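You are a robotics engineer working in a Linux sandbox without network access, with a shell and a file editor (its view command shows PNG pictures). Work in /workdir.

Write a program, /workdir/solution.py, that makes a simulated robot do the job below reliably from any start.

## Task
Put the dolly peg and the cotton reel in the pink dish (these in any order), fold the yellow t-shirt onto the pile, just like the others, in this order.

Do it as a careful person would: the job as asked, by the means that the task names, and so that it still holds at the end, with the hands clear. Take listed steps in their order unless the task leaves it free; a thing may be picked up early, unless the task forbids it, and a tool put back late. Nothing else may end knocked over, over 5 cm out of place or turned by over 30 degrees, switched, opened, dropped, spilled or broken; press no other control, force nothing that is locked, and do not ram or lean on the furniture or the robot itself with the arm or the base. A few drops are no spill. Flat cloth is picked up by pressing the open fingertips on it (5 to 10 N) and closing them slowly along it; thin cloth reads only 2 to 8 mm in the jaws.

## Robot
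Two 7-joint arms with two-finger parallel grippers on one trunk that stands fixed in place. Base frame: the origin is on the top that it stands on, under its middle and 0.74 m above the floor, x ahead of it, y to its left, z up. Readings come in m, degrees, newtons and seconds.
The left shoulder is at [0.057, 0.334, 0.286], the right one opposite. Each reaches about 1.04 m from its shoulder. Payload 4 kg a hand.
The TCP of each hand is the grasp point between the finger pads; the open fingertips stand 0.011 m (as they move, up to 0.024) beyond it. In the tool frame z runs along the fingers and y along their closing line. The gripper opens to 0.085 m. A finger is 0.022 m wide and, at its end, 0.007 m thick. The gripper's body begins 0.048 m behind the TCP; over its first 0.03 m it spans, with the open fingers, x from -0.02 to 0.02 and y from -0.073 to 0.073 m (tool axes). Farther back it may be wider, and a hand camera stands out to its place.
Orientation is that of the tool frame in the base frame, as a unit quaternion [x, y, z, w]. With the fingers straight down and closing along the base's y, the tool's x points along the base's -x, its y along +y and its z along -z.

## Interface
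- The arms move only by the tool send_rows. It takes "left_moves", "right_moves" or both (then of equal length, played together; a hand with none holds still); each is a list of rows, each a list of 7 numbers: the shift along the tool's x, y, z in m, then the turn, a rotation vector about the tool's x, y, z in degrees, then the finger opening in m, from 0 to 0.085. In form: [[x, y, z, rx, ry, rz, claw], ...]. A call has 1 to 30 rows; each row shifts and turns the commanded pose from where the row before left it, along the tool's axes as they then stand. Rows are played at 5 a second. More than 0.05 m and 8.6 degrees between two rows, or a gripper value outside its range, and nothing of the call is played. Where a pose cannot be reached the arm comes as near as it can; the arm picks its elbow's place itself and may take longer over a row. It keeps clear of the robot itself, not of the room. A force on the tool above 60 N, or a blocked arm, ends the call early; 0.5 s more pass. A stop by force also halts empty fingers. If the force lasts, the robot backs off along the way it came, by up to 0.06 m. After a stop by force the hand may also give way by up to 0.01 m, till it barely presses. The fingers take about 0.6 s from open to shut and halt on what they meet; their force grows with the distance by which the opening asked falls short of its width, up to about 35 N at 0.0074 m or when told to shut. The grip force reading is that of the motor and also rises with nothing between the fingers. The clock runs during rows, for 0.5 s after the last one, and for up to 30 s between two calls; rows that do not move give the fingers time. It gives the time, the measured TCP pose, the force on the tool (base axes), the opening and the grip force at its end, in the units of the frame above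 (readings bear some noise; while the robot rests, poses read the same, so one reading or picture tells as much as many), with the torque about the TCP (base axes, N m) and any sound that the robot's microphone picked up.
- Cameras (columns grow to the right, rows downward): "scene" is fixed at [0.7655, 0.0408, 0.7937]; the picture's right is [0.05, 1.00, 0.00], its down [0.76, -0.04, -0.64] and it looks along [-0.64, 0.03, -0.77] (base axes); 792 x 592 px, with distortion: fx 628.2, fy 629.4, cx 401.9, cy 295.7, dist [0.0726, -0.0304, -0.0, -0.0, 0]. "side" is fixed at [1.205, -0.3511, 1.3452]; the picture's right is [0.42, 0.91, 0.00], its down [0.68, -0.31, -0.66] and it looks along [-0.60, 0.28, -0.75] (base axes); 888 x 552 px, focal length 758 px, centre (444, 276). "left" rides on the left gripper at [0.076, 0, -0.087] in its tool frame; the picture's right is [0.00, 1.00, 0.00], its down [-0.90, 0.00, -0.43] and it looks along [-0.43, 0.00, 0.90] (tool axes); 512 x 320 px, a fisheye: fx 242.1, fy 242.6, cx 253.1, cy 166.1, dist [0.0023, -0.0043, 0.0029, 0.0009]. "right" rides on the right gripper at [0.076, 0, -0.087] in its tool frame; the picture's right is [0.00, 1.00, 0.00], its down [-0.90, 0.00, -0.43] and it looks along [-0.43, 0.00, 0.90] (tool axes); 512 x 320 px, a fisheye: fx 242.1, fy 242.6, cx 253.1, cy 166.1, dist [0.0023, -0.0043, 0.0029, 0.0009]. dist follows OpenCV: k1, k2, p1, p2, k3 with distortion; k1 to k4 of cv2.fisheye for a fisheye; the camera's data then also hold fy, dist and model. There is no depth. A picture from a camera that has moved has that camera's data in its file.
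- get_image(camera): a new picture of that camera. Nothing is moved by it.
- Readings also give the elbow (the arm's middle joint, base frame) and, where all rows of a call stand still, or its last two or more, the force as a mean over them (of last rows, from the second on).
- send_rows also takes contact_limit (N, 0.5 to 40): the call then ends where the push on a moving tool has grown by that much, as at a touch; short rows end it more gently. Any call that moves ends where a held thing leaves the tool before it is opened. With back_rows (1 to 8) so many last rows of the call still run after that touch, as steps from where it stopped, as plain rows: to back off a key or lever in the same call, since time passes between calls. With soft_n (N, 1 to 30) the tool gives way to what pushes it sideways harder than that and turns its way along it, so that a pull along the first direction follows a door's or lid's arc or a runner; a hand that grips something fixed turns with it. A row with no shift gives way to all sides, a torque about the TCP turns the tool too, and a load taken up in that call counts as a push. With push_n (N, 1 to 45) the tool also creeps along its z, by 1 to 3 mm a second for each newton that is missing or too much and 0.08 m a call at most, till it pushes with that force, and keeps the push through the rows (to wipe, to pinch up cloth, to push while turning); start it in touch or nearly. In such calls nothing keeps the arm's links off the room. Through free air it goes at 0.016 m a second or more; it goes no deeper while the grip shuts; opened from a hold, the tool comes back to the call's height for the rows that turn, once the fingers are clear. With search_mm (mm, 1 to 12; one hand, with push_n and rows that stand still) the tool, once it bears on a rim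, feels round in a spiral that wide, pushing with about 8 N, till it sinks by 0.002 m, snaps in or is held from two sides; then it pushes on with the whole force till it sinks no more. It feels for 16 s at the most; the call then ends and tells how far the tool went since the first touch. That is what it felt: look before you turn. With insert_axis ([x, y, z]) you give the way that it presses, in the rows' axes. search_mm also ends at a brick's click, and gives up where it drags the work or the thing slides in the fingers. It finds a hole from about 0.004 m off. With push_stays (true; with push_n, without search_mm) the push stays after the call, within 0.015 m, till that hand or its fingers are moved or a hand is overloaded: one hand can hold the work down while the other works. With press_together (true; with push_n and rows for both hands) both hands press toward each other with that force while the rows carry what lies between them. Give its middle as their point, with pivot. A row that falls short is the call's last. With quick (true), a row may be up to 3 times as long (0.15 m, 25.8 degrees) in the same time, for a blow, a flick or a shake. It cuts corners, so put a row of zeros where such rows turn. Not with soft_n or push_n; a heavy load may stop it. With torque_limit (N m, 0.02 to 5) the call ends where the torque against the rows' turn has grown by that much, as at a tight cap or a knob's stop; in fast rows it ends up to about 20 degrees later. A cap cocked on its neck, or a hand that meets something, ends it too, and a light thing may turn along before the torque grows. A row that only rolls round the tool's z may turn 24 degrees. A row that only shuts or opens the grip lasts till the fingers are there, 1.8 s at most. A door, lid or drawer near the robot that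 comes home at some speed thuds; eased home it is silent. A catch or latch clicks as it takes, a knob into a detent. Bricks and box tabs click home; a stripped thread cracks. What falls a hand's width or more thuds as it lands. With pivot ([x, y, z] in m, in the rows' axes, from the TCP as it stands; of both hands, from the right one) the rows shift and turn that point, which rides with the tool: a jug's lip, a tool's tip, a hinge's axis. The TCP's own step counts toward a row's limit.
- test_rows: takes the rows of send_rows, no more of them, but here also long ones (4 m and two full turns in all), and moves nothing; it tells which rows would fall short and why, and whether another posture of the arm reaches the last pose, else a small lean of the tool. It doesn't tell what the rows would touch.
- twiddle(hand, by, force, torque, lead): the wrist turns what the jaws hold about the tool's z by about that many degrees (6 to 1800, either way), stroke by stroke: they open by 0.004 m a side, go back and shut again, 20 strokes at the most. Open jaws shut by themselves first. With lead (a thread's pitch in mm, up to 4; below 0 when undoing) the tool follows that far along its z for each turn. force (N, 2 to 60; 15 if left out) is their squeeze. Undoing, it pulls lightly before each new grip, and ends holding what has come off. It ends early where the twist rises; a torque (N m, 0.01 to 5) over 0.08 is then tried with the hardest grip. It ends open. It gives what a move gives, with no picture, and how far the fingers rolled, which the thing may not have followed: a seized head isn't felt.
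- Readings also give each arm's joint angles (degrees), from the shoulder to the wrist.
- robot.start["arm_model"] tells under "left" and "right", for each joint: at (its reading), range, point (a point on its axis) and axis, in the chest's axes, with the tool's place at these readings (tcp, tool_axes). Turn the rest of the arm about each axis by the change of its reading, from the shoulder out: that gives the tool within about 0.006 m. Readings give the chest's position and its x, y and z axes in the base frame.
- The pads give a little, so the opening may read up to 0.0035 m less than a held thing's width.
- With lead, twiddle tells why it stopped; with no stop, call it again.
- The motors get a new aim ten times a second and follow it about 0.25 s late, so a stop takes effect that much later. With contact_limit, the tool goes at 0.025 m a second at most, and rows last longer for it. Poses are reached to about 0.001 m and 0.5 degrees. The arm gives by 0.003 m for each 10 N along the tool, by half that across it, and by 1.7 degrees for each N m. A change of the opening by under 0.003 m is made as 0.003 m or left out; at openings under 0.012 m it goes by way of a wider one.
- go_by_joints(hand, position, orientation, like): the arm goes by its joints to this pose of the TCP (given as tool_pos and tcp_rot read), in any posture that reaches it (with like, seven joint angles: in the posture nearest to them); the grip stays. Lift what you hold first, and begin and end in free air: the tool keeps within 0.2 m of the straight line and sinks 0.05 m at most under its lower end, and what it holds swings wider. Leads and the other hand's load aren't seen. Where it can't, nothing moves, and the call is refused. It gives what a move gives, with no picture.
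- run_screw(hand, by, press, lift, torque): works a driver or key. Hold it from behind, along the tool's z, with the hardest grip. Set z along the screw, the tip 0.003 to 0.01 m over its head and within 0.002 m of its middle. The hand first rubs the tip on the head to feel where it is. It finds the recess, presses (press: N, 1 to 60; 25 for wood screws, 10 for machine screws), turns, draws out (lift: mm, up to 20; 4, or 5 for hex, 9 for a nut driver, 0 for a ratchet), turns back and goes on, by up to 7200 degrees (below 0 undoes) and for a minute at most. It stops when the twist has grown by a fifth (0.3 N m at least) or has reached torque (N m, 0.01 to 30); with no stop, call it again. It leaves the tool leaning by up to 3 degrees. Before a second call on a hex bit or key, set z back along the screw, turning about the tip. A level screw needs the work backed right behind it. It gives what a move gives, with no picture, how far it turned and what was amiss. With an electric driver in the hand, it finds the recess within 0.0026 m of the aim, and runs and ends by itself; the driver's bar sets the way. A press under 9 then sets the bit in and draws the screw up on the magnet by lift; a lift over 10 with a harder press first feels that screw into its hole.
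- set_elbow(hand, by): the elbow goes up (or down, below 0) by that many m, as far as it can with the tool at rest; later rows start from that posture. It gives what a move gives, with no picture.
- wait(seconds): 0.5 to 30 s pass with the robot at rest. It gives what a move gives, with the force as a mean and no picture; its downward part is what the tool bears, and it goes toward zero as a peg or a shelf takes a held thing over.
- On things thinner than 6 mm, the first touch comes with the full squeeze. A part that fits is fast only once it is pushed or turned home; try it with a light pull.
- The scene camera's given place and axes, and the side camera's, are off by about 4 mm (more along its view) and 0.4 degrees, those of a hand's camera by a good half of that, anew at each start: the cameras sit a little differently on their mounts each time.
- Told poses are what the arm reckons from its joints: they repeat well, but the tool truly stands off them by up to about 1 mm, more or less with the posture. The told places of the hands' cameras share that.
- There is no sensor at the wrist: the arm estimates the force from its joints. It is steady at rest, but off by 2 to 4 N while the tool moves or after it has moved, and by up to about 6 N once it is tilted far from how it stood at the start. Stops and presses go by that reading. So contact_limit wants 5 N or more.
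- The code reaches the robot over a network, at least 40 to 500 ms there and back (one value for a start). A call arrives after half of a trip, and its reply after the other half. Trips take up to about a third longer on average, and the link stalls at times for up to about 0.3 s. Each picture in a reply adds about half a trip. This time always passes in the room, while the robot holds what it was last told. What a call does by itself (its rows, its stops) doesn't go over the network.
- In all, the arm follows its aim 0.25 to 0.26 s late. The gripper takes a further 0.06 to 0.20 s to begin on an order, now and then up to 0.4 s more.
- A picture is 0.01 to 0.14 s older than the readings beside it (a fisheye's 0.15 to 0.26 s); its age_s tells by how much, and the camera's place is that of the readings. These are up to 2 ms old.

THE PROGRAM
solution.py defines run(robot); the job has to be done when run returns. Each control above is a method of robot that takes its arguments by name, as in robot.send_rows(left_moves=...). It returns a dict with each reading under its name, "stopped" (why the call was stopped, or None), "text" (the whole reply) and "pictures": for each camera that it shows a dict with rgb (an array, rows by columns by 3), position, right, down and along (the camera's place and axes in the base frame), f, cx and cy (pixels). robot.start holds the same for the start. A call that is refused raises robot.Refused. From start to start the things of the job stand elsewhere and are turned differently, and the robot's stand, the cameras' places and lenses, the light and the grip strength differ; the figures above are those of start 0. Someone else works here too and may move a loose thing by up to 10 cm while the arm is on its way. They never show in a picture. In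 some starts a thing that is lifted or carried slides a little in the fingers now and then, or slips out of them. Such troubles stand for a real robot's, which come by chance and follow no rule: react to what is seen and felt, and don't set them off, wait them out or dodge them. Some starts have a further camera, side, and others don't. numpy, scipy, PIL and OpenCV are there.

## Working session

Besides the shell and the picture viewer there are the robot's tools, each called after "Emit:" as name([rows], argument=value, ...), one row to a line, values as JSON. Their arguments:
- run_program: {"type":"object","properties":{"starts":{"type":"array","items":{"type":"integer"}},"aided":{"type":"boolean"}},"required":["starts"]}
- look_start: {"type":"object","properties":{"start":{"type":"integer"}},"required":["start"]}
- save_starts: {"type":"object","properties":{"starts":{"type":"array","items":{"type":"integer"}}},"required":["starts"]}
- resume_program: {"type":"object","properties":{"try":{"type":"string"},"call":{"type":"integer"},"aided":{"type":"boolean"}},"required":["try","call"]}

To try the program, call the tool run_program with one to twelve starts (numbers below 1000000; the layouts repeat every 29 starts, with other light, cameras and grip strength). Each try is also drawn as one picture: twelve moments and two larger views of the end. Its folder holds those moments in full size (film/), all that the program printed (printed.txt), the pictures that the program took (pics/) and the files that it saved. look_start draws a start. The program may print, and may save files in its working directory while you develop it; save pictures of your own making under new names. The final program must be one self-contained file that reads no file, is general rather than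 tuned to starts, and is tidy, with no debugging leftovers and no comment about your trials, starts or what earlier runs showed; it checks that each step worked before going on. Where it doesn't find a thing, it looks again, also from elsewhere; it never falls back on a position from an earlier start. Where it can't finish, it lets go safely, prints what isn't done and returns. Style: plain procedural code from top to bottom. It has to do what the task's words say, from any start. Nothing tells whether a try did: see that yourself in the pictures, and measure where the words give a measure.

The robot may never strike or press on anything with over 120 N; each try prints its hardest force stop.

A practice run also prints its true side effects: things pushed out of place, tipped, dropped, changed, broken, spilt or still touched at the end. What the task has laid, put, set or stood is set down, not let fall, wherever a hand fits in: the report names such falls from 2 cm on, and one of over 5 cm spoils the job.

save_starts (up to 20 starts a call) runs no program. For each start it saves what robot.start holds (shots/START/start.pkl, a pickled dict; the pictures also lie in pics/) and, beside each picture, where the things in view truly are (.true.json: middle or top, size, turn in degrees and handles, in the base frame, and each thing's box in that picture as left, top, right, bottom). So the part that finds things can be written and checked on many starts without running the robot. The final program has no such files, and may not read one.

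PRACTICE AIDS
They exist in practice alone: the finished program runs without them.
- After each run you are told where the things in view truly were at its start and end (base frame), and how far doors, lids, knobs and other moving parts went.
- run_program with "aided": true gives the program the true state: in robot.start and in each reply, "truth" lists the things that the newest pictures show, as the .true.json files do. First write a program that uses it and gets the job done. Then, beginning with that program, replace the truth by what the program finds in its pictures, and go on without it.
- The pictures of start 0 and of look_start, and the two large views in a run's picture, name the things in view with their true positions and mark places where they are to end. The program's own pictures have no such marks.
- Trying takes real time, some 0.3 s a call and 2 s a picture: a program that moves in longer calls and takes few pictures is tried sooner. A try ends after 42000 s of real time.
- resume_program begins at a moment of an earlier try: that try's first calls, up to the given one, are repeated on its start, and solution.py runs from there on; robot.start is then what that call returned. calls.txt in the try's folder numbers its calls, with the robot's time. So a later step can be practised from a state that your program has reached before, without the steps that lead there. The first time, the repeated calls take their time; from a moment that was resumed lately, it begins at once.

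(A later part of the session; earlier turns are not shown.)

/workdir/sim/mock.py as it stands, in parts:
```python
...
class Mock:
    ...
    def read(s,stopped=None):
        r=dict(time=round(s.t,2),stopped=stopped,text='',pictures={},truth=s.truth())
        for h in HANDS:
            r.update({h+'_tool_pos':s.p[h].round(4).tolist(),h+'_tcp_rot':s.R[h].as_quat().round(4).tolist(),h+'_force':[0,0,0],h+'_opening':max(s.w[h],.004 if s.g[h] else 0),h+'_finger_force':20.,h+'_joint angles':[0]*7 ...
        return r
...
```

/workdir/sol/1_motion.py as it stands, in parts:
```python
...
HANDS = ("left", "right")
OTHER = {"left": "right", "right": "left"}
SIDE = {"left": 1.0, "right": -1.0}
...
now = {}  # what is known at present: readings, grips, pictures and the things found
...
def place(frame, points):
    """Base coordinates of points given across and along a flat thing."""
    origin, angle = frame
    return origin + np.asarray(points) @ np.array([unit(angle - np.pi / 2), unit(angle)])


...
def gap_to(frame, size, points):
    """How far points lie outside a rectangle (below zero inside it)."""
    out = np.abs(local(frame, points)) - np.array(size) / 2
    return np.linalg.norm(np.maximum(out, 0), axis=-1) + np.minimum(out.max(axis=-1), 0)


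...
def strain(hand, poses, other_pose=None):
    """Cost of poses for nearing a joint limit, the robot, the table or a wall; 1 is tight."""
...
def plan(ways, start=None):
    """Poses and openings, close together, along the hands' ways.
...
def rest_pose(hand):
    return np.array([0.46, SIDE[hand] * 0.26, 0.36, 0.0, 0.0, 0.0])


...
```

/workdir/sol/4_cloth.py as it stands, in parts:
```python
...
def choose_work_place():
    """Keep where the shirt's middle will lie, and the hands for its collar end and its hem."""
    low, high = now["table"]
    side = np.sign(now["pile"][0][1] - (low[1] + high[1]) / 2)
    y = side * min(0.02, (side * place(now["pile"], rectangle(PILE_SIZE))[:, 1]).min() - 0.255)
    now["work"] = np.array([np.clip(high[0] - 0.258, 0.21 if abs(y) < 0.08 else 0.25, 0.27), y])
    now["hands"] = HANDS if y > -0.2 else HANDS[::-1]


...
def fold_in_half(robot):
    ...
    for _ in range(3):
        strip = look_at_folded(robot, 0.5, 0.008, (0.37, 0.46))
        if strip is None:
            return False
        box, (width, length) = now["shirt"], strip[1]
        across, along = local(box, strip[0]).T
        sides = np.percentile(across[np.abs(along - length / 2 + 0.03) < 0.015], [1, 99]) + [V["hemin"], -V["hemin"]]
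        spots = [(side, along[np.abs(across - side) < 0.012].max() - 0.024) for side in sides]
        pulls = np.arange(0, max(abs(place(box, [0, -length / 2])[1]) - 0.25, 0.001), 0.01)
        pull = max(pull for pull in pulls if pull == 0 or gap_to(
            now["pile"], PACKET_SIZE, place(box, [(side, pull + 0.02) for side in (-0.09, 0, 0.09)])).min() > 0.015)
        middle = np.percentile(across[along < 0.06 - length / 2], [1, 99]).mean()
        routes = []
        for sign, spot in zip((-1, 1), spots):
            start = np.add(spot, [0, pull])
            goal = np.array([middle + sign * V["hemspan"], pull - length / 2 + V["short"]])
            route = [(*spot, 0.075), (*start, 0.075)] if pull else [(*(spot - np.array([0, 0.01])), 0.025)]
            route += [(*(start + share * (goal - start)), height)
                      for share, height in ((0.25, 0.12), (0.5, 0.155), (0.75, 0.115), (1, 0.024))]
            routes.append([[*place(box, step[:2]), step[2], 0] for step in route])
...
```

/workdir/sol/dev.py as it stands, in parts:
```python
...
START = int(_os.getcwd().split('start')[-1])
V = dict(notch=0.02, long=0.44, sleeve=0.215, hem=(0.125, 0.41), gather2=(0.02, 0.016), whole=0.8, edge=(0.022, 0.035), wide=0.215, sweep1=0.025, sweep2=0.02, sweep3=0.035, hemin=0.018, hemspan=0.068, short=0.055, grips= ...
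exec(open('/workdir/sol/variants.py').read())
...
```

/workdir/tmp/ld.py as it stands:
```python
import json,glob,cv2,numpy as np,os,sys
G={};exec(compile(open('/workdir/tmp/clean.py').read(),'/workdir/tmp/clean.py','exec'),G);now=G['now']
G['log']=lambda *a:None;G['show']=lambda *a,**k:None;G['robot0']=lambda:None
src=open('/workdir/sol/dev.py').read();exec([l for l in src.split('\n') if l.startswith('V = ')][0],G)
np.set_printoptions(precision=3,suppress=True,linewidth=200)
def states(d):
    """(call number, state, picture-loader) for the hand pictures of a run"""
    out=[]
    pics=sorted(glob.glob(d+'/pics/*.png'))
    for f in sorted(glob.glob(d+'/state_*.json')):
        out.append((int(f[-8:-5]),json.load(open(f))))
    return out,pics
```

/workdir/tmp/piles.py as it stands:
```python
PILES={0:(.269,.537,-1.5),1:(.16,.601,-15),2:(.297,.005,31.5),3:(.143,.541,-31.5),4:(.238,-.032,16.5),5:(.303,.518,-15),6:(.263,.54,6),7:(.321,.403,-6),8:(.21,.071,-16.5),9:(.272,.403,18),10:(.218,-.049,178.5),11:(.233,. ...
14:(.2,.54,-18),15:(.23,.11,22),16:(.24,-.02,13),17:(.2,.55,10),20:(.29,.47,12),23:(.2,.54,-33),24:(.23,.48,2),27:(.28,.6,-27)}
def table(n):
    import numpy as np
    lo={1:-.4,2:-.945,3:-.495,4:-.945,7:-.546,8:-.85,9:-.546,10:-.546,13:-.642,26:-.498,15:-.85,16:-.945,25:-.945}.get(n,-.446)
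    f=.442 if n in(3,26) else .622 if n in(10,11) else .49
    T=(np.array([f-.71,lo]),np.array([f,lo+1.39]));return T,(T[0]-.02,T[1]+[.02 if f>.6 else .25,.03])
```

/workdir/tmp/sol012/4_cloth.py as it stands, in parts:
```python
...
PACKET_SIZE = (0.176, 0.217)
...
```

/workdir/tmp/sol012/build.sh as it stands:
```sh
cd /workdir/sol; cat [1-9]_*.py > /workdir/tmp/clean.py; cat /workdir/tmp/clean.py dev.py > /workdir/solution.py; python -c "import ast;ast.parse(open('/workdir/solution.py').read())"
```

```bash
cd /workdir/tmp; cat > kin.py <<'E'
from ld import *
from piles import *
import time
globals().update({k:G[k] for k in 'place unit strain HANDS OTHER SIDE rest_pose plan'.split()})
V=G['V'];V.update(eval(os.environ.get('V','{}')))
what=sys.argv[1].split(',');ns=[int(a) for a in sys.argv[2].split(',')] if len(sys.argv)>2 else sorted(PILES)
pp=G['plan_pair'];out=[]
def spy(*a,**k):
    t=time.time();b=pp(*a,**k);tr=plan({h:[(p,None) for p in w] for h,w in b[2].items()},b[1])
    c=np.array([[strain(h,tr[h][k,:6],tr[OTHER[h]][k,:6])[0] for h in HANDS] for k in range(len(tr['left']))]);k=c.max(1).argmax()
    d=lambda p:'%4.0f|%3.0f %3.0f'%tuple(np.degrees(p[3:6]))
    out.append('%.1f L%.1f R%.1f @%d/%d take l(%s) r(%s) end l(%s) r(%s) %.1fs'%(b[0],*c.max(0),k,len(c),d(b[1]['left']),d(b[1]['right']),d(tr['left'][-1]),d(tr['right'][-1]),time.time()-t))
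    if os.environ.get('D'):
        for k in range(len(c)): print(k,c[k].round(1),tr['left'][k,:3],d(tr['left'][k]),tr['right'][k,:3],d(tr['right'][k]))
    raise StopIteration
G['plan_pair']=spy
def grid(w,l): return np.mgrid[-w/2:w/2:.002,-l/2:l/2:.002].reshape(2,-1).T
for n in ns:
    x,y,a=PILES[n];now['table'],now['room']=table(n);now['pile']=(np.array([x,y]),np.radians(a));G['choose_work_place']();now['grip']={h:0 for h in HANDS}
    for h in HANDS: now[h]=rest_pose(h)
    near=SIDE[now['hands'][0]];wx,wy=now['work'];fr=(np.array([wx,wy+near*.21]),-near*np.pi/2);sx=min(now['table'][1][0]-.17,.33)
    for w in what:
      try:
        if w=='lay': G['lay_flat'](None,fr,place(fr,np.array([(.228,.09),(.137,.407)])*[-near,1]))
        if w=='diag':
            f2=(np.array([wx+.17,wy+near*.14]),fr[1]-near*.87);G['lay_flat'](None,f2,place(f2,np.array([(.228,.09),(.125,.38)])*[-near,1]))
        if w=='far': G['fold_far_side'](None,fr,place(fr,np.array([(.228,.09),(.137,.407)])*[-near,1]),np.array([.087,.087]))
        if w=='half':
            now['shirt']=(np.array([sx,wy]),fr[1]);G['look_at_folded']=lambda *a:(place(now['shirt'],grid(.18,.415)),np.array([.18,.415]));G['fold_in_half'](None)
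        if w=='put':
            c=abs(wy+near*.21);pull=min(max(c-.25,0),.22);now['shirt']=(np.array([sx,wy+near*(.1-pull)]),fr[1]);G['look_at_folded']=lambda *a:(place(now['shirt'],grid(.18,.215)),np.array([.18,.215]));G['put_on_pile'](None)
      except StopIteration: print(n,(x,y,a),now['work'],w,out[-1])
E
python kin.py lay,diag,far,half 0,1,2,3,4,7,8,10,11,13,15,26 & python kin.py put > put.txt; wait; cat put.txt
```

```text
0 (0.269, 0.537, -1.5) [0.232 0.02 ] lay 0.1 L0.0 R0.0 @22/31 take l(  90|  0   0) r(  90|  0   0) end l(  90| -2   2) r(  90| -7 -14) 1.3s
0 (0.269, 0.537, -1.5) [0.232 0.02 ] diag 0.1 L0.0 R0.0 @24/32 take l(  40|  0   0) r(  40|-12 -10) end l(  90| -3   1) r(  90|-10 -12) 0.6s
0 (0.269, 0.537, -1.5) [0.232 0.02 ] far 0.1 L0.0 R0.0 @0/8 take l( -90|  0   0) r(  90|  0   0) end l( -90|  0   0) r(  90|  0   0) 0.1s
0 (0.269, 0.537, -1.5) [0.232 0.02 ] half 0.2 L0.0 R0.0 @2/10 take l(  -0|  8  -0) r(   0|-16  -0) end l(  -0| 20  22) r(   0| -1  -0) 0.4s
1 (0.16, 0.601, -15) [0.232 0.02 ] lay 0.1 L0.0 R0.0 @22/31 take l(  90|  0   0) r(  90|  0   0) end l(  90| -2   2) r(  90| -7 -14) 1.3s
1 (0.16, 0.601, -15) [0.232 0.02 ] diag 0.1 L0.0 R0.0 @24/32 take l(  40|  0   0) r(  40|-12 -10) end l(  90| -3   1) r(  90|-10 -12) 0.5s
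1 (0.16, 0.601, -15) [0.232 0.02 ] far 0.1 L0.0 R0.0 @0/8 take l( -90|  0   0) r(  90|  0   0) end l( -90|  0   0) r(  90|  0   0) 0.2s
1 (0.16, 0.601, -15) [0.232 0.02 ] half 0.2 L0.0 R0.0 @2/10 take l(  -0|  8  -0) r(   0|-16  -0) end l(  -0| 20  22) r(   0| -1  -0) 0.4s
2 (0.297, 0.005, 31.5) [ 0.25  -0.376] lay 0.1 L0.0 R0.0 @13/31 take l( -90|  0  -0) r(  90| -0   0) end l( -90| -0  -1) r(  90| -2   1) 1.3s
2 (0.297, 0.005, 31.5) [ 0.25  -0.376] diag 0.0 L0.0 R0.0 @14/32 take l( -40|  0   0) r( -40|  0   0) end l( -90| -0  -1) r( -90| -2   3) 0.5s
2 (0.297, 0.005, 31.5) [ 0.25  -0.376] far 0.1 L0.0 R0.0 @0/8 take l( -90|  0  -0) r( -90|  0   0) end l( -90|  0   0) r( -90| -3   0) 0.2s
2 (0.297, 0.005, 31.5) [ 0.25  -0.376] half 0.2 L0.0 R0.0 @2/13 take l( -15| 15  -4) r(   0| -8   0) end l(  -3|  8 -16) r(   0|-14   0) 0.5s
3 (0.143, 0.541, -31.5) [0.21 0.02] lay 0.1 L0.0 R0.0 @24/31 take l(  90|  0   0) r(  90|  0   0) end l(  90| -4   1) r(  90| -6 -17) 1.3s
3 (0.143, 0.541, -31.5) [0.21 0.02] diag 0.2 L0.0 R0.0 @25/32 take l(  40|  0   0) r(  40|-15 -13) end l(  90| -4   1) r(  90| -9 -15) 0.5s
3 (0.143, 0.541, -31.5) [0.21 0.02] far 0.1 L0.0 R0.0 @0/8 take l( -90|  0   0) r(  90|  0   0) end l( -90| -3   3) r(  90|  0   0) 0.3s
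3 (0.143, 0.541, -31.5) [0.21 0.02] half 0.2 L0.0 R0.0 @9/10 take l(   0|  0   0) r(   0|-20   0) end l(   0| 15  24) r(   0| -4   0) 0.3s
4 (0.238, -0.032, 16.5) [ 0.25  -0.397] lay 0.1 L0.0 R0.0 @10/31 take l( -90|  0   0) r( -90|  0  -0) end l( -90| -0  -2) r( -90| -1   0) 0.7s
4 (0.238, -0.032, 16.5) [ 0.25  -0.397] diag 0.1 L0.0 R0.0 @12/32 take l( -40|  0   0) r( -40|  0   0) end l( -90| -3  -3) r( -90| -1   0) 0.5s
4 (0.238, -0.032, 16.5) [ 0.25  -0.397] far 0.1 L0.0 R0.0 @0/8 take l( -90|  0   0) r(  90|  0   0) end l( -90|  0   0) r(  90|  0   0) 0.1s
4 (0.238, -0.032, 16.5) [ 0.25  -0.397] half 0.3 L0.0 R0.0 @0/13 take l(-180|  4   0) r(  -0|  0   0) end l(-180|  1  -7) r(  -0|  3  12) 0.4s
7 (0.321, 0.403, -6) [0.232 0.02 ] lay 0.1 L0.0 R0.0 @22/31 take l(  90|  0   0) r(  90|  0   0) end l(  90| -2   2) r(  90| -7 -14) 1.1s
7 (0.321, 0.403, -6) [0.232 0.02 ] diag 0.1 L0.0 R0.0 @24/32 take l(  40|  0   0) r(  40|-12 -10) end l(  90| -3   1) r(  90|-10 -12) 0.5s
7 (0.321, 0.403, -6) [0.232 0.02 ] far 0.1 L0.0 R0.0 @0/8 take l( -90|  0   0) r(  90|  0   0) end l( -90|  0   0) r(  90|  0   0) 0.1s
7 (0.321, 0.403, -6) [0.232 0.02 ] half 0.2 L0.0 R0.0 @2/10 take l(  -0|  8  -0) r(   0|-16  -0) end l(  -0| 20  22) r(   0| -1  -0) 0.4s
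8 (0.21, 0.071, -16.5) [ 0.25  -0.294] lay 0.1 L0.0 R0.0 @25/31 take l( -90|  0   0) r( -90|  0   0) end l( -90|  1  -1) r( -90| -8   3) 1.2s
8 (0.21, 0.071, -16.5) [ 0.25  -0.294] diag 0.1 L0.0 R0.0 @26/32 take l( -40|  0   0) r( -40|  0   0) end l( -90|  1  -1) r( -90| -8   3) 0.5s
8 (0.21, 0.071, -16.5) [ 0.25  -0.294] far 0.1 L0.0 R0.0 @0/8 take l( -90|  0   0) r( -90|  0   0) end l( -90|  0   0) r( -90| -7   3) 0.4s
8 (0.21, 0.071, -16.5) [ 0.25  -0.294] half 0.2 L0.0 R0.0 @6/13 take l(   0| 24   0) r(   0|  0   0) end l(   0|  8  -6) r(   0|-15   3) 0.6s
10 (0.218, -0.049, 178.5) [0.27  0.293] lay 0.1 L0.0 R0.0 @20/27 take l(  90|  0   0) r(  90|  0   0) end l(  90| -4  -3) r(  90|  0   0) 1.1s
10 (0.218, -0.049, 178.5) [0.27  0.293] diag 0.1 L0.0 R0.0 @21/28 take l(  40|  0   0) r(  40|  0   0) end l(  90| -4  -3) r(  90|  2   1) 0.5s
10 (0.218, -0.049, 178.5) [0.27  0.293] far 0.1 L0.0 R0.0 @0/8 take l(  90|  0   0) r(  90|  0   0) end l(  90| -7   0) r(  90|  0   0) 0.3s
10 (0.218, -0.049, 178.5) [0.27  0.293] half 0.2 L0.0 R0.0 @3/13 take l(   0|-16   0) r(   0|  8   0) end l(   0| -3   0) r(   0| 21  10) 0.5s
11 (0.233, 0.042, 195) [0.27  0.405] lay 0.1 L0.0 R0.0 @9/27 take l(  90|  0   0) r(  90| -0   0) end l(  90| -2  -1) r(  90| -1   1) 1.1s
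11 (0.233, 0.042, 195) [0.27  0.405] diag 0.0 L0.0 R0.0 @8/28 take l(  40|  0   0) r(  40|  0   0) end l(  90|  0  -1) r(  90| -2   2) 0.6s
11 (0.233, 0.042, 195) [0.27  0.405] far 0.1 L0.0 R0.0 @0/8 take l(  90|  0   0) r(  90| -0   0) end l(  90|  0   0) r(  90|  0   0) 0.2s
11 (0.233, 0.042, 195) [0.27  0.405] half 0.2 L0.0 R0.0 @12/13 take l(   0| -4   0) r( 180| -0   0) end l(   0|  2  -7) r( 180|  0   9) 0.4s
13 (0.311, 0.273, -15) [ 0.25 -0.09] lay 0.5 L0.2 R0.2 @24/31 take l(  90|  0   0) r(  90|  0   0) end l(  90| -1  -2) r(  90|-21 -14) 1.3s
13 (0.311, 0.273, -15) [ 0.25 -0.09] diag 0.6 L0.2 R0.2 @25/32 take l(  40|  0   0) r(  40|-18 -15) end l(  90| -1  -0) r(  90|-22 -12) 0.8s
13 (0.311, 0.273, -15) [ 0.25 -0.09] far 0.1 L0.0 R0.0 @0/8 take l( -90|  0   0) r(  90|  0   0) end l( -90|  0   0) r(  90|  0   0) 0.2s
13 (0.311, 0.273, -15) [ 0.25 -0.09] half 0.7 L0.1 R0.1 @0/10 take l(  15| -4  -1) r( -15|-15   4) end l(   3|  8  -1) r(  -3|-15   2) 0.4s
15 (0.23, 0.11, 22) [ 0.25  -0.262] lay 2.2 L0.0 R2.1 @25/31 take l( -90|  0  -0) r( -90|  0   0) end l( -90|  1  -1) r( -90| -7   6) 1.2s
15 (0.23, 0.11, 22) [ 0.25  -0.262] diag 2.1 L0.0 R2.1 @26/32 take l( -40|  0   0) r( -40|  0   0) end l( -90|  1  -1) r( -90| -7   6) 1.2s
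15 (0.23, 0.11, 22) [ 0.25  -0.262] far 0.1 L0.0 R0.0 @7/8 take l(  90|  0   0) r( -90|  0   0) end l(  90|  0   0) r( -90| -7   7) 0.3s
15 (0.23, 0.11, 22) [ 0.25  -0.262] half 0.2 L0.0 R0.0 @6/13 take l(  -0| 24  -0) r(   0|  0   0) end l(  -0| 11  -6) r(   0|-12   3) 0.3s
26 (0.243, 0.52, 21) [0.21 0.02] lay 0.1 L0.0 R0.0 @24/31 take l(  90|  0   0) r(  90|  0   0) end l(  90| -4   1) r(  90| -6 -17) 1.1s
26 (0.243, 0.52, 21) [0.21 0.02] diag 0.2 L0.0 R0.0 @25/32 take l(  40|  0   0) r(  40|-15 -13) end l(  90| -4   1) r(  90| -9 -15) 0.5s
26 (0.243, 0.52, 21) [0.21 0.02] far 0.1 L0.0 R0.0 @0/8 take l( -90|  0   0) r(  90|  0   0) end l( -90| -3   3) r(  90|  0   0) 0.3s
26 (0.243, 0.52, 21) [0.21 0.02] half 0.2 L0.0 R0.0 @9/10 take l(   0|  0   0) r(   0|-20   0) end l(   0| 15  24) r(   0| -4   0) 0.3s
0 (0.269, 0.537, -1.5) [0.232 0.02 ] put 0.8 L0.0 R0.0 @0/23 take l(  15|-14  -9) r( -30|-37  16) end l( -92| -2   1) r( -92| -9  33) 0.9s
1 (0.16, 0.601, -15) [0.232 0.02 ] put 1.0 L0.0 R0.1 @22/23 take l(  15|-14  -9) r( -30|-37  16) end l(-105|-15   4) r(-105|-34  45) 1.3s
2 (0.297, 0.005, 31.5) [ 0.25  -0.376] put 2.0 L0.5 R0.1 @0/21 take l(  45|-32 -25) r( -15|-14   9) end l( 121| -4 -17) r( 121| -4  13) 0.9s
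3 (0.143, 0.541, -31.5) [0.21 0.02] put 2.7 L0.4 R0.2 @19/21 take l(  30|-25 -20) r( 150|-48  22) end l(-121|-50 -17) r(  59|-32  34) 1.4s
4 (0.238, -0.032, 16.5) [ 0.25  -0.397] put 4.8 L1.9 R0.1 @0/17 take l(  45|-32 -25) r( -15|-14   9) end l( 107| -5 -16) r( 106|-10  12) 1.3s
5 (0.303, 0.518, -15) [0.232 0.02 ] put 0.8 L0.0 R0.0 @14/21 take l(  15|-14  -9) r( -30|-37  16) end l(-105| -5   1) r(-105|-12  37) 0.9s
6 (0.263, 0.54, 6) [0.232 0.02 ] put 0.8 L0.0 R0.0 @0/23 take l(  15|-14  -9) r( -30|-37  16) end l( -84|  1   1) r( -84| -6  31) 0.9s
7 (0.321, 0.403, -6) [0.232 0.02 ] put 0.8 L0.0 R0.1 @13/20 take l(  15|-14  -9) r( -30|-37  16) end l( -96|  1  -5) r( -96| -5  25) 0.8s
8 (0.21, 0.071, -16.5) [ 0.25  -0.294] put 1.0 L0.0 R0.1 @0/17 take l(  30|-27 -10) r( -30|-15  14) end l(  74|-20  -9) r(  74|  5  11) 0.7s
9 (0.272, 0.403, 18) [0.232 0.02 ] put 0.8 L0.0 R0.0 @0/21 take l(  15|-14  -9) r( -30|-37  16) end l( -72| -2 -27) r( -72| -0   5) 0.8s
10 (0.218, -0.049, 178.5) [0.27  0.293] put 0.6 L0.1 R0.2 @16/17 take l(   0| -8  -5) r( 180| -0  -5) end l(  88| -2  -3) r( 268| 24  -8) 0.6s
11 (0.233, 0.042, 195) [0.27  0.405] put 6.2 L2.8 R1.6 @12/17 take l( 150| -3  -4) r(  45| 32  25) end l( 285|  3 -84) r( 105| -1   2) 1.1s
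12 (0.267, 0.606, 4.5) [0.232 0.02 ] put 0.8 L0.0 R0.0 @22/23 take l(  15|-14  -9) r( -30|-37  16) end l( -85| -2   1) r( -85| -3  38) 0.8s
13 (0.311, 0.273, -15) [ 0.25 -0.09] put 0.3 L0.0 R0.1 @11/19 take l(  -0| -0  -5) r(   0|-28  -5) end l(-105| -6  -8) r(-105| -3  23) 0.9s
14 (0.2, 0.54, -18) [0.232 0.02 ] put 1.0 L0.0 R0.1 @14/21 take l(  15|-14  -9) r( -30|-37  16) end l(-108|-14   1) r(-108|-28  37) 0.8s
15 (0.23, 0.11, 22) [ 0.25  -0.262] put 1.0 L0.0 R0.0 @16/17 take l(  15|-21  -0) r( -45|-16  23) end l( 112|-27 -14) r( 112| -3  14) 0.8s
16 (0.24, -0.02, 13) [ 0.25 -0.38] put 2.4 L0.7 R0.0 @0/17 take l(  45|-32 -25) r( -15|-14   9) end l( 103|-11 -19) r( 103|-11   9) 0.8s
17 (0.2, 0.55, 10) [0.232 0.02 ] put 0.8 L0.0 R0.0 @0/23 take l(  15|-14  -9) r( -30|-37  16) end l( -80| -5  -2) r( -80|-10  28) 0.9s
20 (0.29, 0.47, 12) [0.232 0.02 ] put 0.7 L0.0 R0.0 @0/21 take l(  15|-14  -9) r( -30|-37  16) end l( -78| -2 -14) r( -78| -4  17) 0.9s
22 (0.322, 0.61, -7.5) [0.232 0.02 ] put 0.9 L0.0 R0.0 @0/23 take l(  15|-14  -9) r( -30|-37  16) end l( -97| -2   4) r( -97| -1  46) 0.9s
23 (0.2, 0.54, -33) [0.232 0.02 ] put 1.4 L0.0 R0.4 @14/21 take l(  15|-14  -9) r( -30|-37  16) end l(-123|-25   5) r(-123|-36  42) 1.5s
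24 (0.23, 0.48, 2) [0.232 0.02 ] put 0.8 L0.0 R0.0 @0/21 take l(  15|-14  -9) r( -30|-37  16) end l( -88| -5  -2) r( -88|-11  27) 0.9s
26 (0.243, 0.52, 21) [0.21 0.02] put 1.0 L0.0 R0.0 @20/23 take l(  30|-25 -20) r( -30|-34  14) end l( -69| -0  -8) r( -69|  0  22) 1.0s
27 (0.28, 0.6, -27) [0.232 0.02 ] put 1.0 L0.0 R0.1 @17/23 take l(  15|-14  -9) r( -30|-37  16) end l(-117| -9  10) r(-117|-13  49) 0.9s
```

```bash
cd /workdir; python - <<'E'
def sub(f,a,b):
    s=open(f).read();assert s.count(a)==1,(f,a,s.count(a));open(f,'w').write(s.replace(a,b))
f='sol/4_cloth.py'
sub(f,'''    now["work"] = np.array([np.clip''','''    if abs(y) > 0.2:
        y = np.sign(y) * max(abs(y), 0.36)  # the near sleeve has to pass the arm's base
    now["work"] = np.array([np.clip''')
sub(f,'''        pulls = np.arange(0, max(abs(place(box, [0, -length / 2])[1]) - 0.25, 0.001), 0.01)
        pull = max(pull for pull in pulls if pull == 0 or gap_to(
            now["pile"], PACKET_SIZE, place(box, [(side, pull + 0.02) for side in (-0.09, 0, 0.09)])).min() > 0.015)
''','''        aside, pull = abs(place(box, [0, -length / 2])[1]), 0
        while aside - pull > 0.335 or aside - pull > V["aside"] and gap_to(
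                now["pile"], PACKET_SIZE, place(box, [(side, pull + 0.03) for side in (-0.09, 0, 0.09)])).min() > 0.015:
            pull += 0.01
''')
sub('sol/dev.py','V = dict(','V = dict(aside=0.15, ')
sub('tmp/kin.py',"pull=min(max(c-.25,0),.22)","pull=max(c-.335,min(max(c-V['aside'],0),.22+abs(abs(wy)-.36)*0 if abs(wy)>.2 else 1))")
E
sh sol/build.sh; cd tmp; python kin.py lay,half 0,2,3,4,8,10,11,13,15 & python kin.py put 0,1,2,3,4,8,10,11,13,15,16,22,23,26,27 > put.txt; wait; cat put.txt; V="dict(aside=.1)" python kin.py half,put 0,1,3
```

```text
0 (0.269, 0.537, -1.5) [0.232 0.02 ] lay 0.1 L0.0 R0.0 @22/31 take l(  90|  0   0) r(  90|  0   0) end l(  90| -2   2) r(  90| -7 -14) 1.5s
0 (0.269, 0.537, -1.5) [0.232 0.02 ] half 0.2 L0.0 R0.0 @11/12 take l(  -0|  8  -0) r(   0|-16  -0) end l(  -0| 21   6) r(   0| -3  -0) 0.4s
2 (0.297, 0.005, 31.5) [ 0.25  -0.376] lay 0.1 L0.0 R0.0 @13/31 take l( -90|  0  -0) r(  90| -0   0) end l( -90| -0  -1) r(  90| -2   1) 1.3s
2 (0.297, 0.005, 31.5) [ 0.25  -0.376] half 0.2 L0.0 R0.0 @2/14 take l( -15| 15  -4) r(   0| -8   0) end l(  -3|  8 -13) r(   0|-14   3) 0.5s
3 (0.143, 0.541, -31.5) [0.21 0.02] lay 0.1 L0.0 R0.0 @24/31 take l(  90|  0   0) r(  90|  0   0) end l(  90| -4   1) r(  90| -6 -17) 1.7s
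3 (0.143, 0.541, -31.5) [0.21 0.02] half 0.2 L0.0 R0.0 @11/12 take l(   0|  0   0) r(   0|-20   0) end l(   0| 18  18) r(   0| -2  -1) 0.4s
4 (0.238, -0.032, 16.5) [ 0.25  -0.397] lay 0.1 L0.0 R0.0 @10/31 take l( -90|  0   0) r( -90|  0  -0) end l( -90| -0  -2) r( -90| -1   0) 0.8s
4 (0.238, -0.032, 16.5) [ 0.25  -0.397] half 0.3 L0.0 R0.0 @0/14 take l(-180|  4   0) r(  -0|  0   0) end l(-180|  4  -7) r(  -0|  3   6) 0.5s
8 (0.21, 0.071, -16.5) [ 0.25 -0.36] lay 0.1 L0.0 R0.0 @8/31 take l( -90|  0   0) r(  90| -0   0) end l( -90| -1  -1) r(  90| -1   2) 1.3s
8 (0.21, 0.071, -16.5) [ 0.25 -0.36] half 0.2 L0.0 R0.0 @9/14 take l(   0| 16   0) r(  -0| -8   0) end l(   0|  9  -7) r(  -0|-15   3) 0.4s
10 (0.218, -0.049, 178.5) [0.27 0.36] lay 0.1 L0.0 R0.0 @20/27 take l( -90|  0   0) r(  90|  0   0) end l( -90| -2  -1) r(  90|  0   0) 1.1s
10 (0.218, -0.049, 178.5) [0.27 0.36] half 0.2 L0.0 R0.0 @12/14 take l(  -0|-20   0) r(   0|  0   0) end l(  -0| -3  -3) r(   0| 20   8) 0.4s
11 (0.233, 0.042, 195) [0.27  0.405] lay 0.1 L0.0 R0.0 @9/27 take l(  90|  0   0) r(  90| -0   0) end l(  90| -2  -1) r(  90| -1   1) 1.1s
11 (0.233, 0.042, 195) [0.27  0.405] half 0.2 L0.0 R0.0 @13/14 take l(   0| -4   0) r( 180| -0   0) end l(   0| -1  -1) r( 180|  3   6) 0.4s
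13 (0.311, 0.273, -15) [ 0.25 -0.09] lay 0.5 L0.2 R0.2 @24/31 take l(  90|  0   0) r(  90|  0   0) end l(  90| -1  -2) r(  90|-21 -14) 1.3s
13 (0.311, 0.273, -15) [ 0.25 -0.09] half 0.7 L0.1 R0.1 @0/10 take l(  15| -4  -1) r( -15|-15   4) end l(   3|  8  -1) r(  -3|-15   2) 0.4s
15 (0.23, 0.11, 22) [ 0.25 -0.36] lay 0.1 L0.0 R0.0 @8/31 take l( -90|  0   0) r(  90| -0   0) end l( -90| -1  -1) r(  90| -1   2) 1.2s
15 (0.23, 0.11, 22) [ 0.25 -0.36] half 0.2 L0.0 R0.0 @10/15 take l(   0| 16   0) r(  -0| -8   0) end l(   0|  9  -4) r(  -0|-15   0) 0.4s
0 (0.269, 0.537, -1.5) [0.232 0.02 ] put 0.4 L0.0 R0.0 @19/23 take l(   0| -4  -5) r(   0|-32  -5) end l( -92| -1   1) r( -92| -9  32) 1.2s
1 (0.16, 0.601, -15) [0.232 0.02 ] put 0.6 L0.0 R0.1 @22/23 take l(   0| -4  -5) r(   0|-32  -5) end l(-105|-16   4) r(-105|-35  44) 1.1s
2 (0.297, 0.005, 31.5) [ 0.25  -0.376] put 1.3 L0.0 R0.1 @0/21 take l(  45|-26 -19) r( -30|-15  14) end l( 121| -8 -21) r( 121| -8  10) 0.9s
3 (0.143, 0.541, -31.5) [0.21 0.02] put 2.1 L0.4 R0.4 @5/23 take l(   0| -8  -5) r( 165|-52   8) end l(-121|-15   5) r(  59|-41  43) 1.7s
4 (0.238, -0.032, 16.5) [ 0.25  -0.397] put 1.3 L0.0 R0.1 @0/17 take l(  45|-26 -19) r( -30|-15  14) end l( 106|-13 -21) r( 106| -8   9) 0.7s
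8 (0.21, 0.071, -16.5) [ 0.25 -0.36] put 1.3 L0.0 R0.1 @0/17 take l(  45|-26 -19) r( -30|-15  14) end l(  74|-19  -9) r(  74|  6  10) 0.7s
10 (0.218, -0.049, 178.5) [0.27 0.36] put 1.0 L0.2 R0.2 @0/17 take l(  -0| -4  -5) r( 180| -0  -5) end l(  88| -5  -1) r( 268| 24  -8) 0.7s
11 (0.233, 0.042, 195) [0.27  0.405] put 1.1 L0.2 R0.4 @11/17 take l(  -0| -4  -5) r( 180| -0  -5) end l( 105| -3  -3) r( 285| 31  -1) 0.7s
13 (0.311, 0.273, -15) [ 0.25 -0.09] put 0.3 L0.0 R0.1 @11/19 take l(  -0| -0  -5) r(   0|-28  -5) end l(-105| -6  -8) r(-105| -3  23) 0.8s
15 (0.23, 0.11, 22) [ 0.25 -0.36] put 1.4 L0.0 R0.1 @0/17 take l(  45|-26 -19) r( -30|-15  14) end l( 112|-26 -14) r( 112| -6  16) 0.7s
16 (0.24, -0.02, 13) [ 0.25 -0.38] put 1.3 L0.0 R0.1 @0/17 take l(  45|-26 -19) r( -30|-15  14) end l( 103|-10 -18) r( 103|-10  12) 0.7s
22 (0.322, 0.61, -7.5) [0.232 0.02 ] put 0.5 L0.0 R0.0 @20/23 take l(   0| -4  -5) r(   0|-32  -5) end l( -97| -4   4) r( -97| -1  46) 1.0s
23 (0.2, 0.54, -33) [0.232 0.02 ] put 0.9 L0.0 R0.2 @22/23 take l(   0| -4  -5) r(   0|-32  -5) end l(-123|-24   4) r(-123|-39  44) 1.2s
26 (0.243, 0.52, 21) [0.21 0.02] put 0.4 L0.0 R0.0 @20/23 take l(   0| -8  -5) r(   0|-40  -5) end l( -69|  2  -8) r( -69|  1  22) 0.9s
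27 (0.28, 0.6, -27) [0.232 0.02 ] put 0.6 L0.0 R0.1 @22/23 take l(   0| -4  -5) r(   0|-32  -5) end l(-117|-10  10) r(-117|-12  48) 1.1s
0 (0.269, 0.537, -1.5) [0.232 0.02 ] half 0.2 L0.0 R0.0 @3/12 take l(  -0|  8  -0) r(   0|-16  -0) end l(  -0| 21   6) r(   0| -3  -2) 0.5s
0 (0.269, 0.537, -1.5) [0.232 0.02 ] put 0.3 L0.0 R0.0 @22/23 take l(   0| -0  -5) r(   0|-28  -5) end l( -92| -3   1) r( -92|-11  31) 1.1s
1 (0.16, 0.601, -15) [0.232 0.02 ] half 0.2 L0.0 R0.0 @3/12 take l(  -0|  8  -0) r(   0|-16  -0) end l(  -0| 21   6) r(   0| -3  -2) 0.4s
1 (0.16, 0.601, -15) [0.232 0.02 ] put 0.6 L0.0 R0.1 @22/23 take l(   0| -0  -5) r(   0|-28  -5) end l(-105|-16   5) r(-105|-34  43) 1.1s
3 (0.143, 0.541, -31.5) [0.21 0.02] half 0.2 L0.0 R0.0 @3/12 take l(-180|  0  -0) r(   0| -4   0) end l(-180|  0  -2) r(   0| -7   6) 0.5s
3 (0.143, 0.541, -31.5) [0.21 0.02] put 2.4 L0.7 R0.4 @5/23 take l(   0|  0  -5) r( 180|-52  -5) end l(-121|-56 -15) r(  59|-32  34) 1.8s
```

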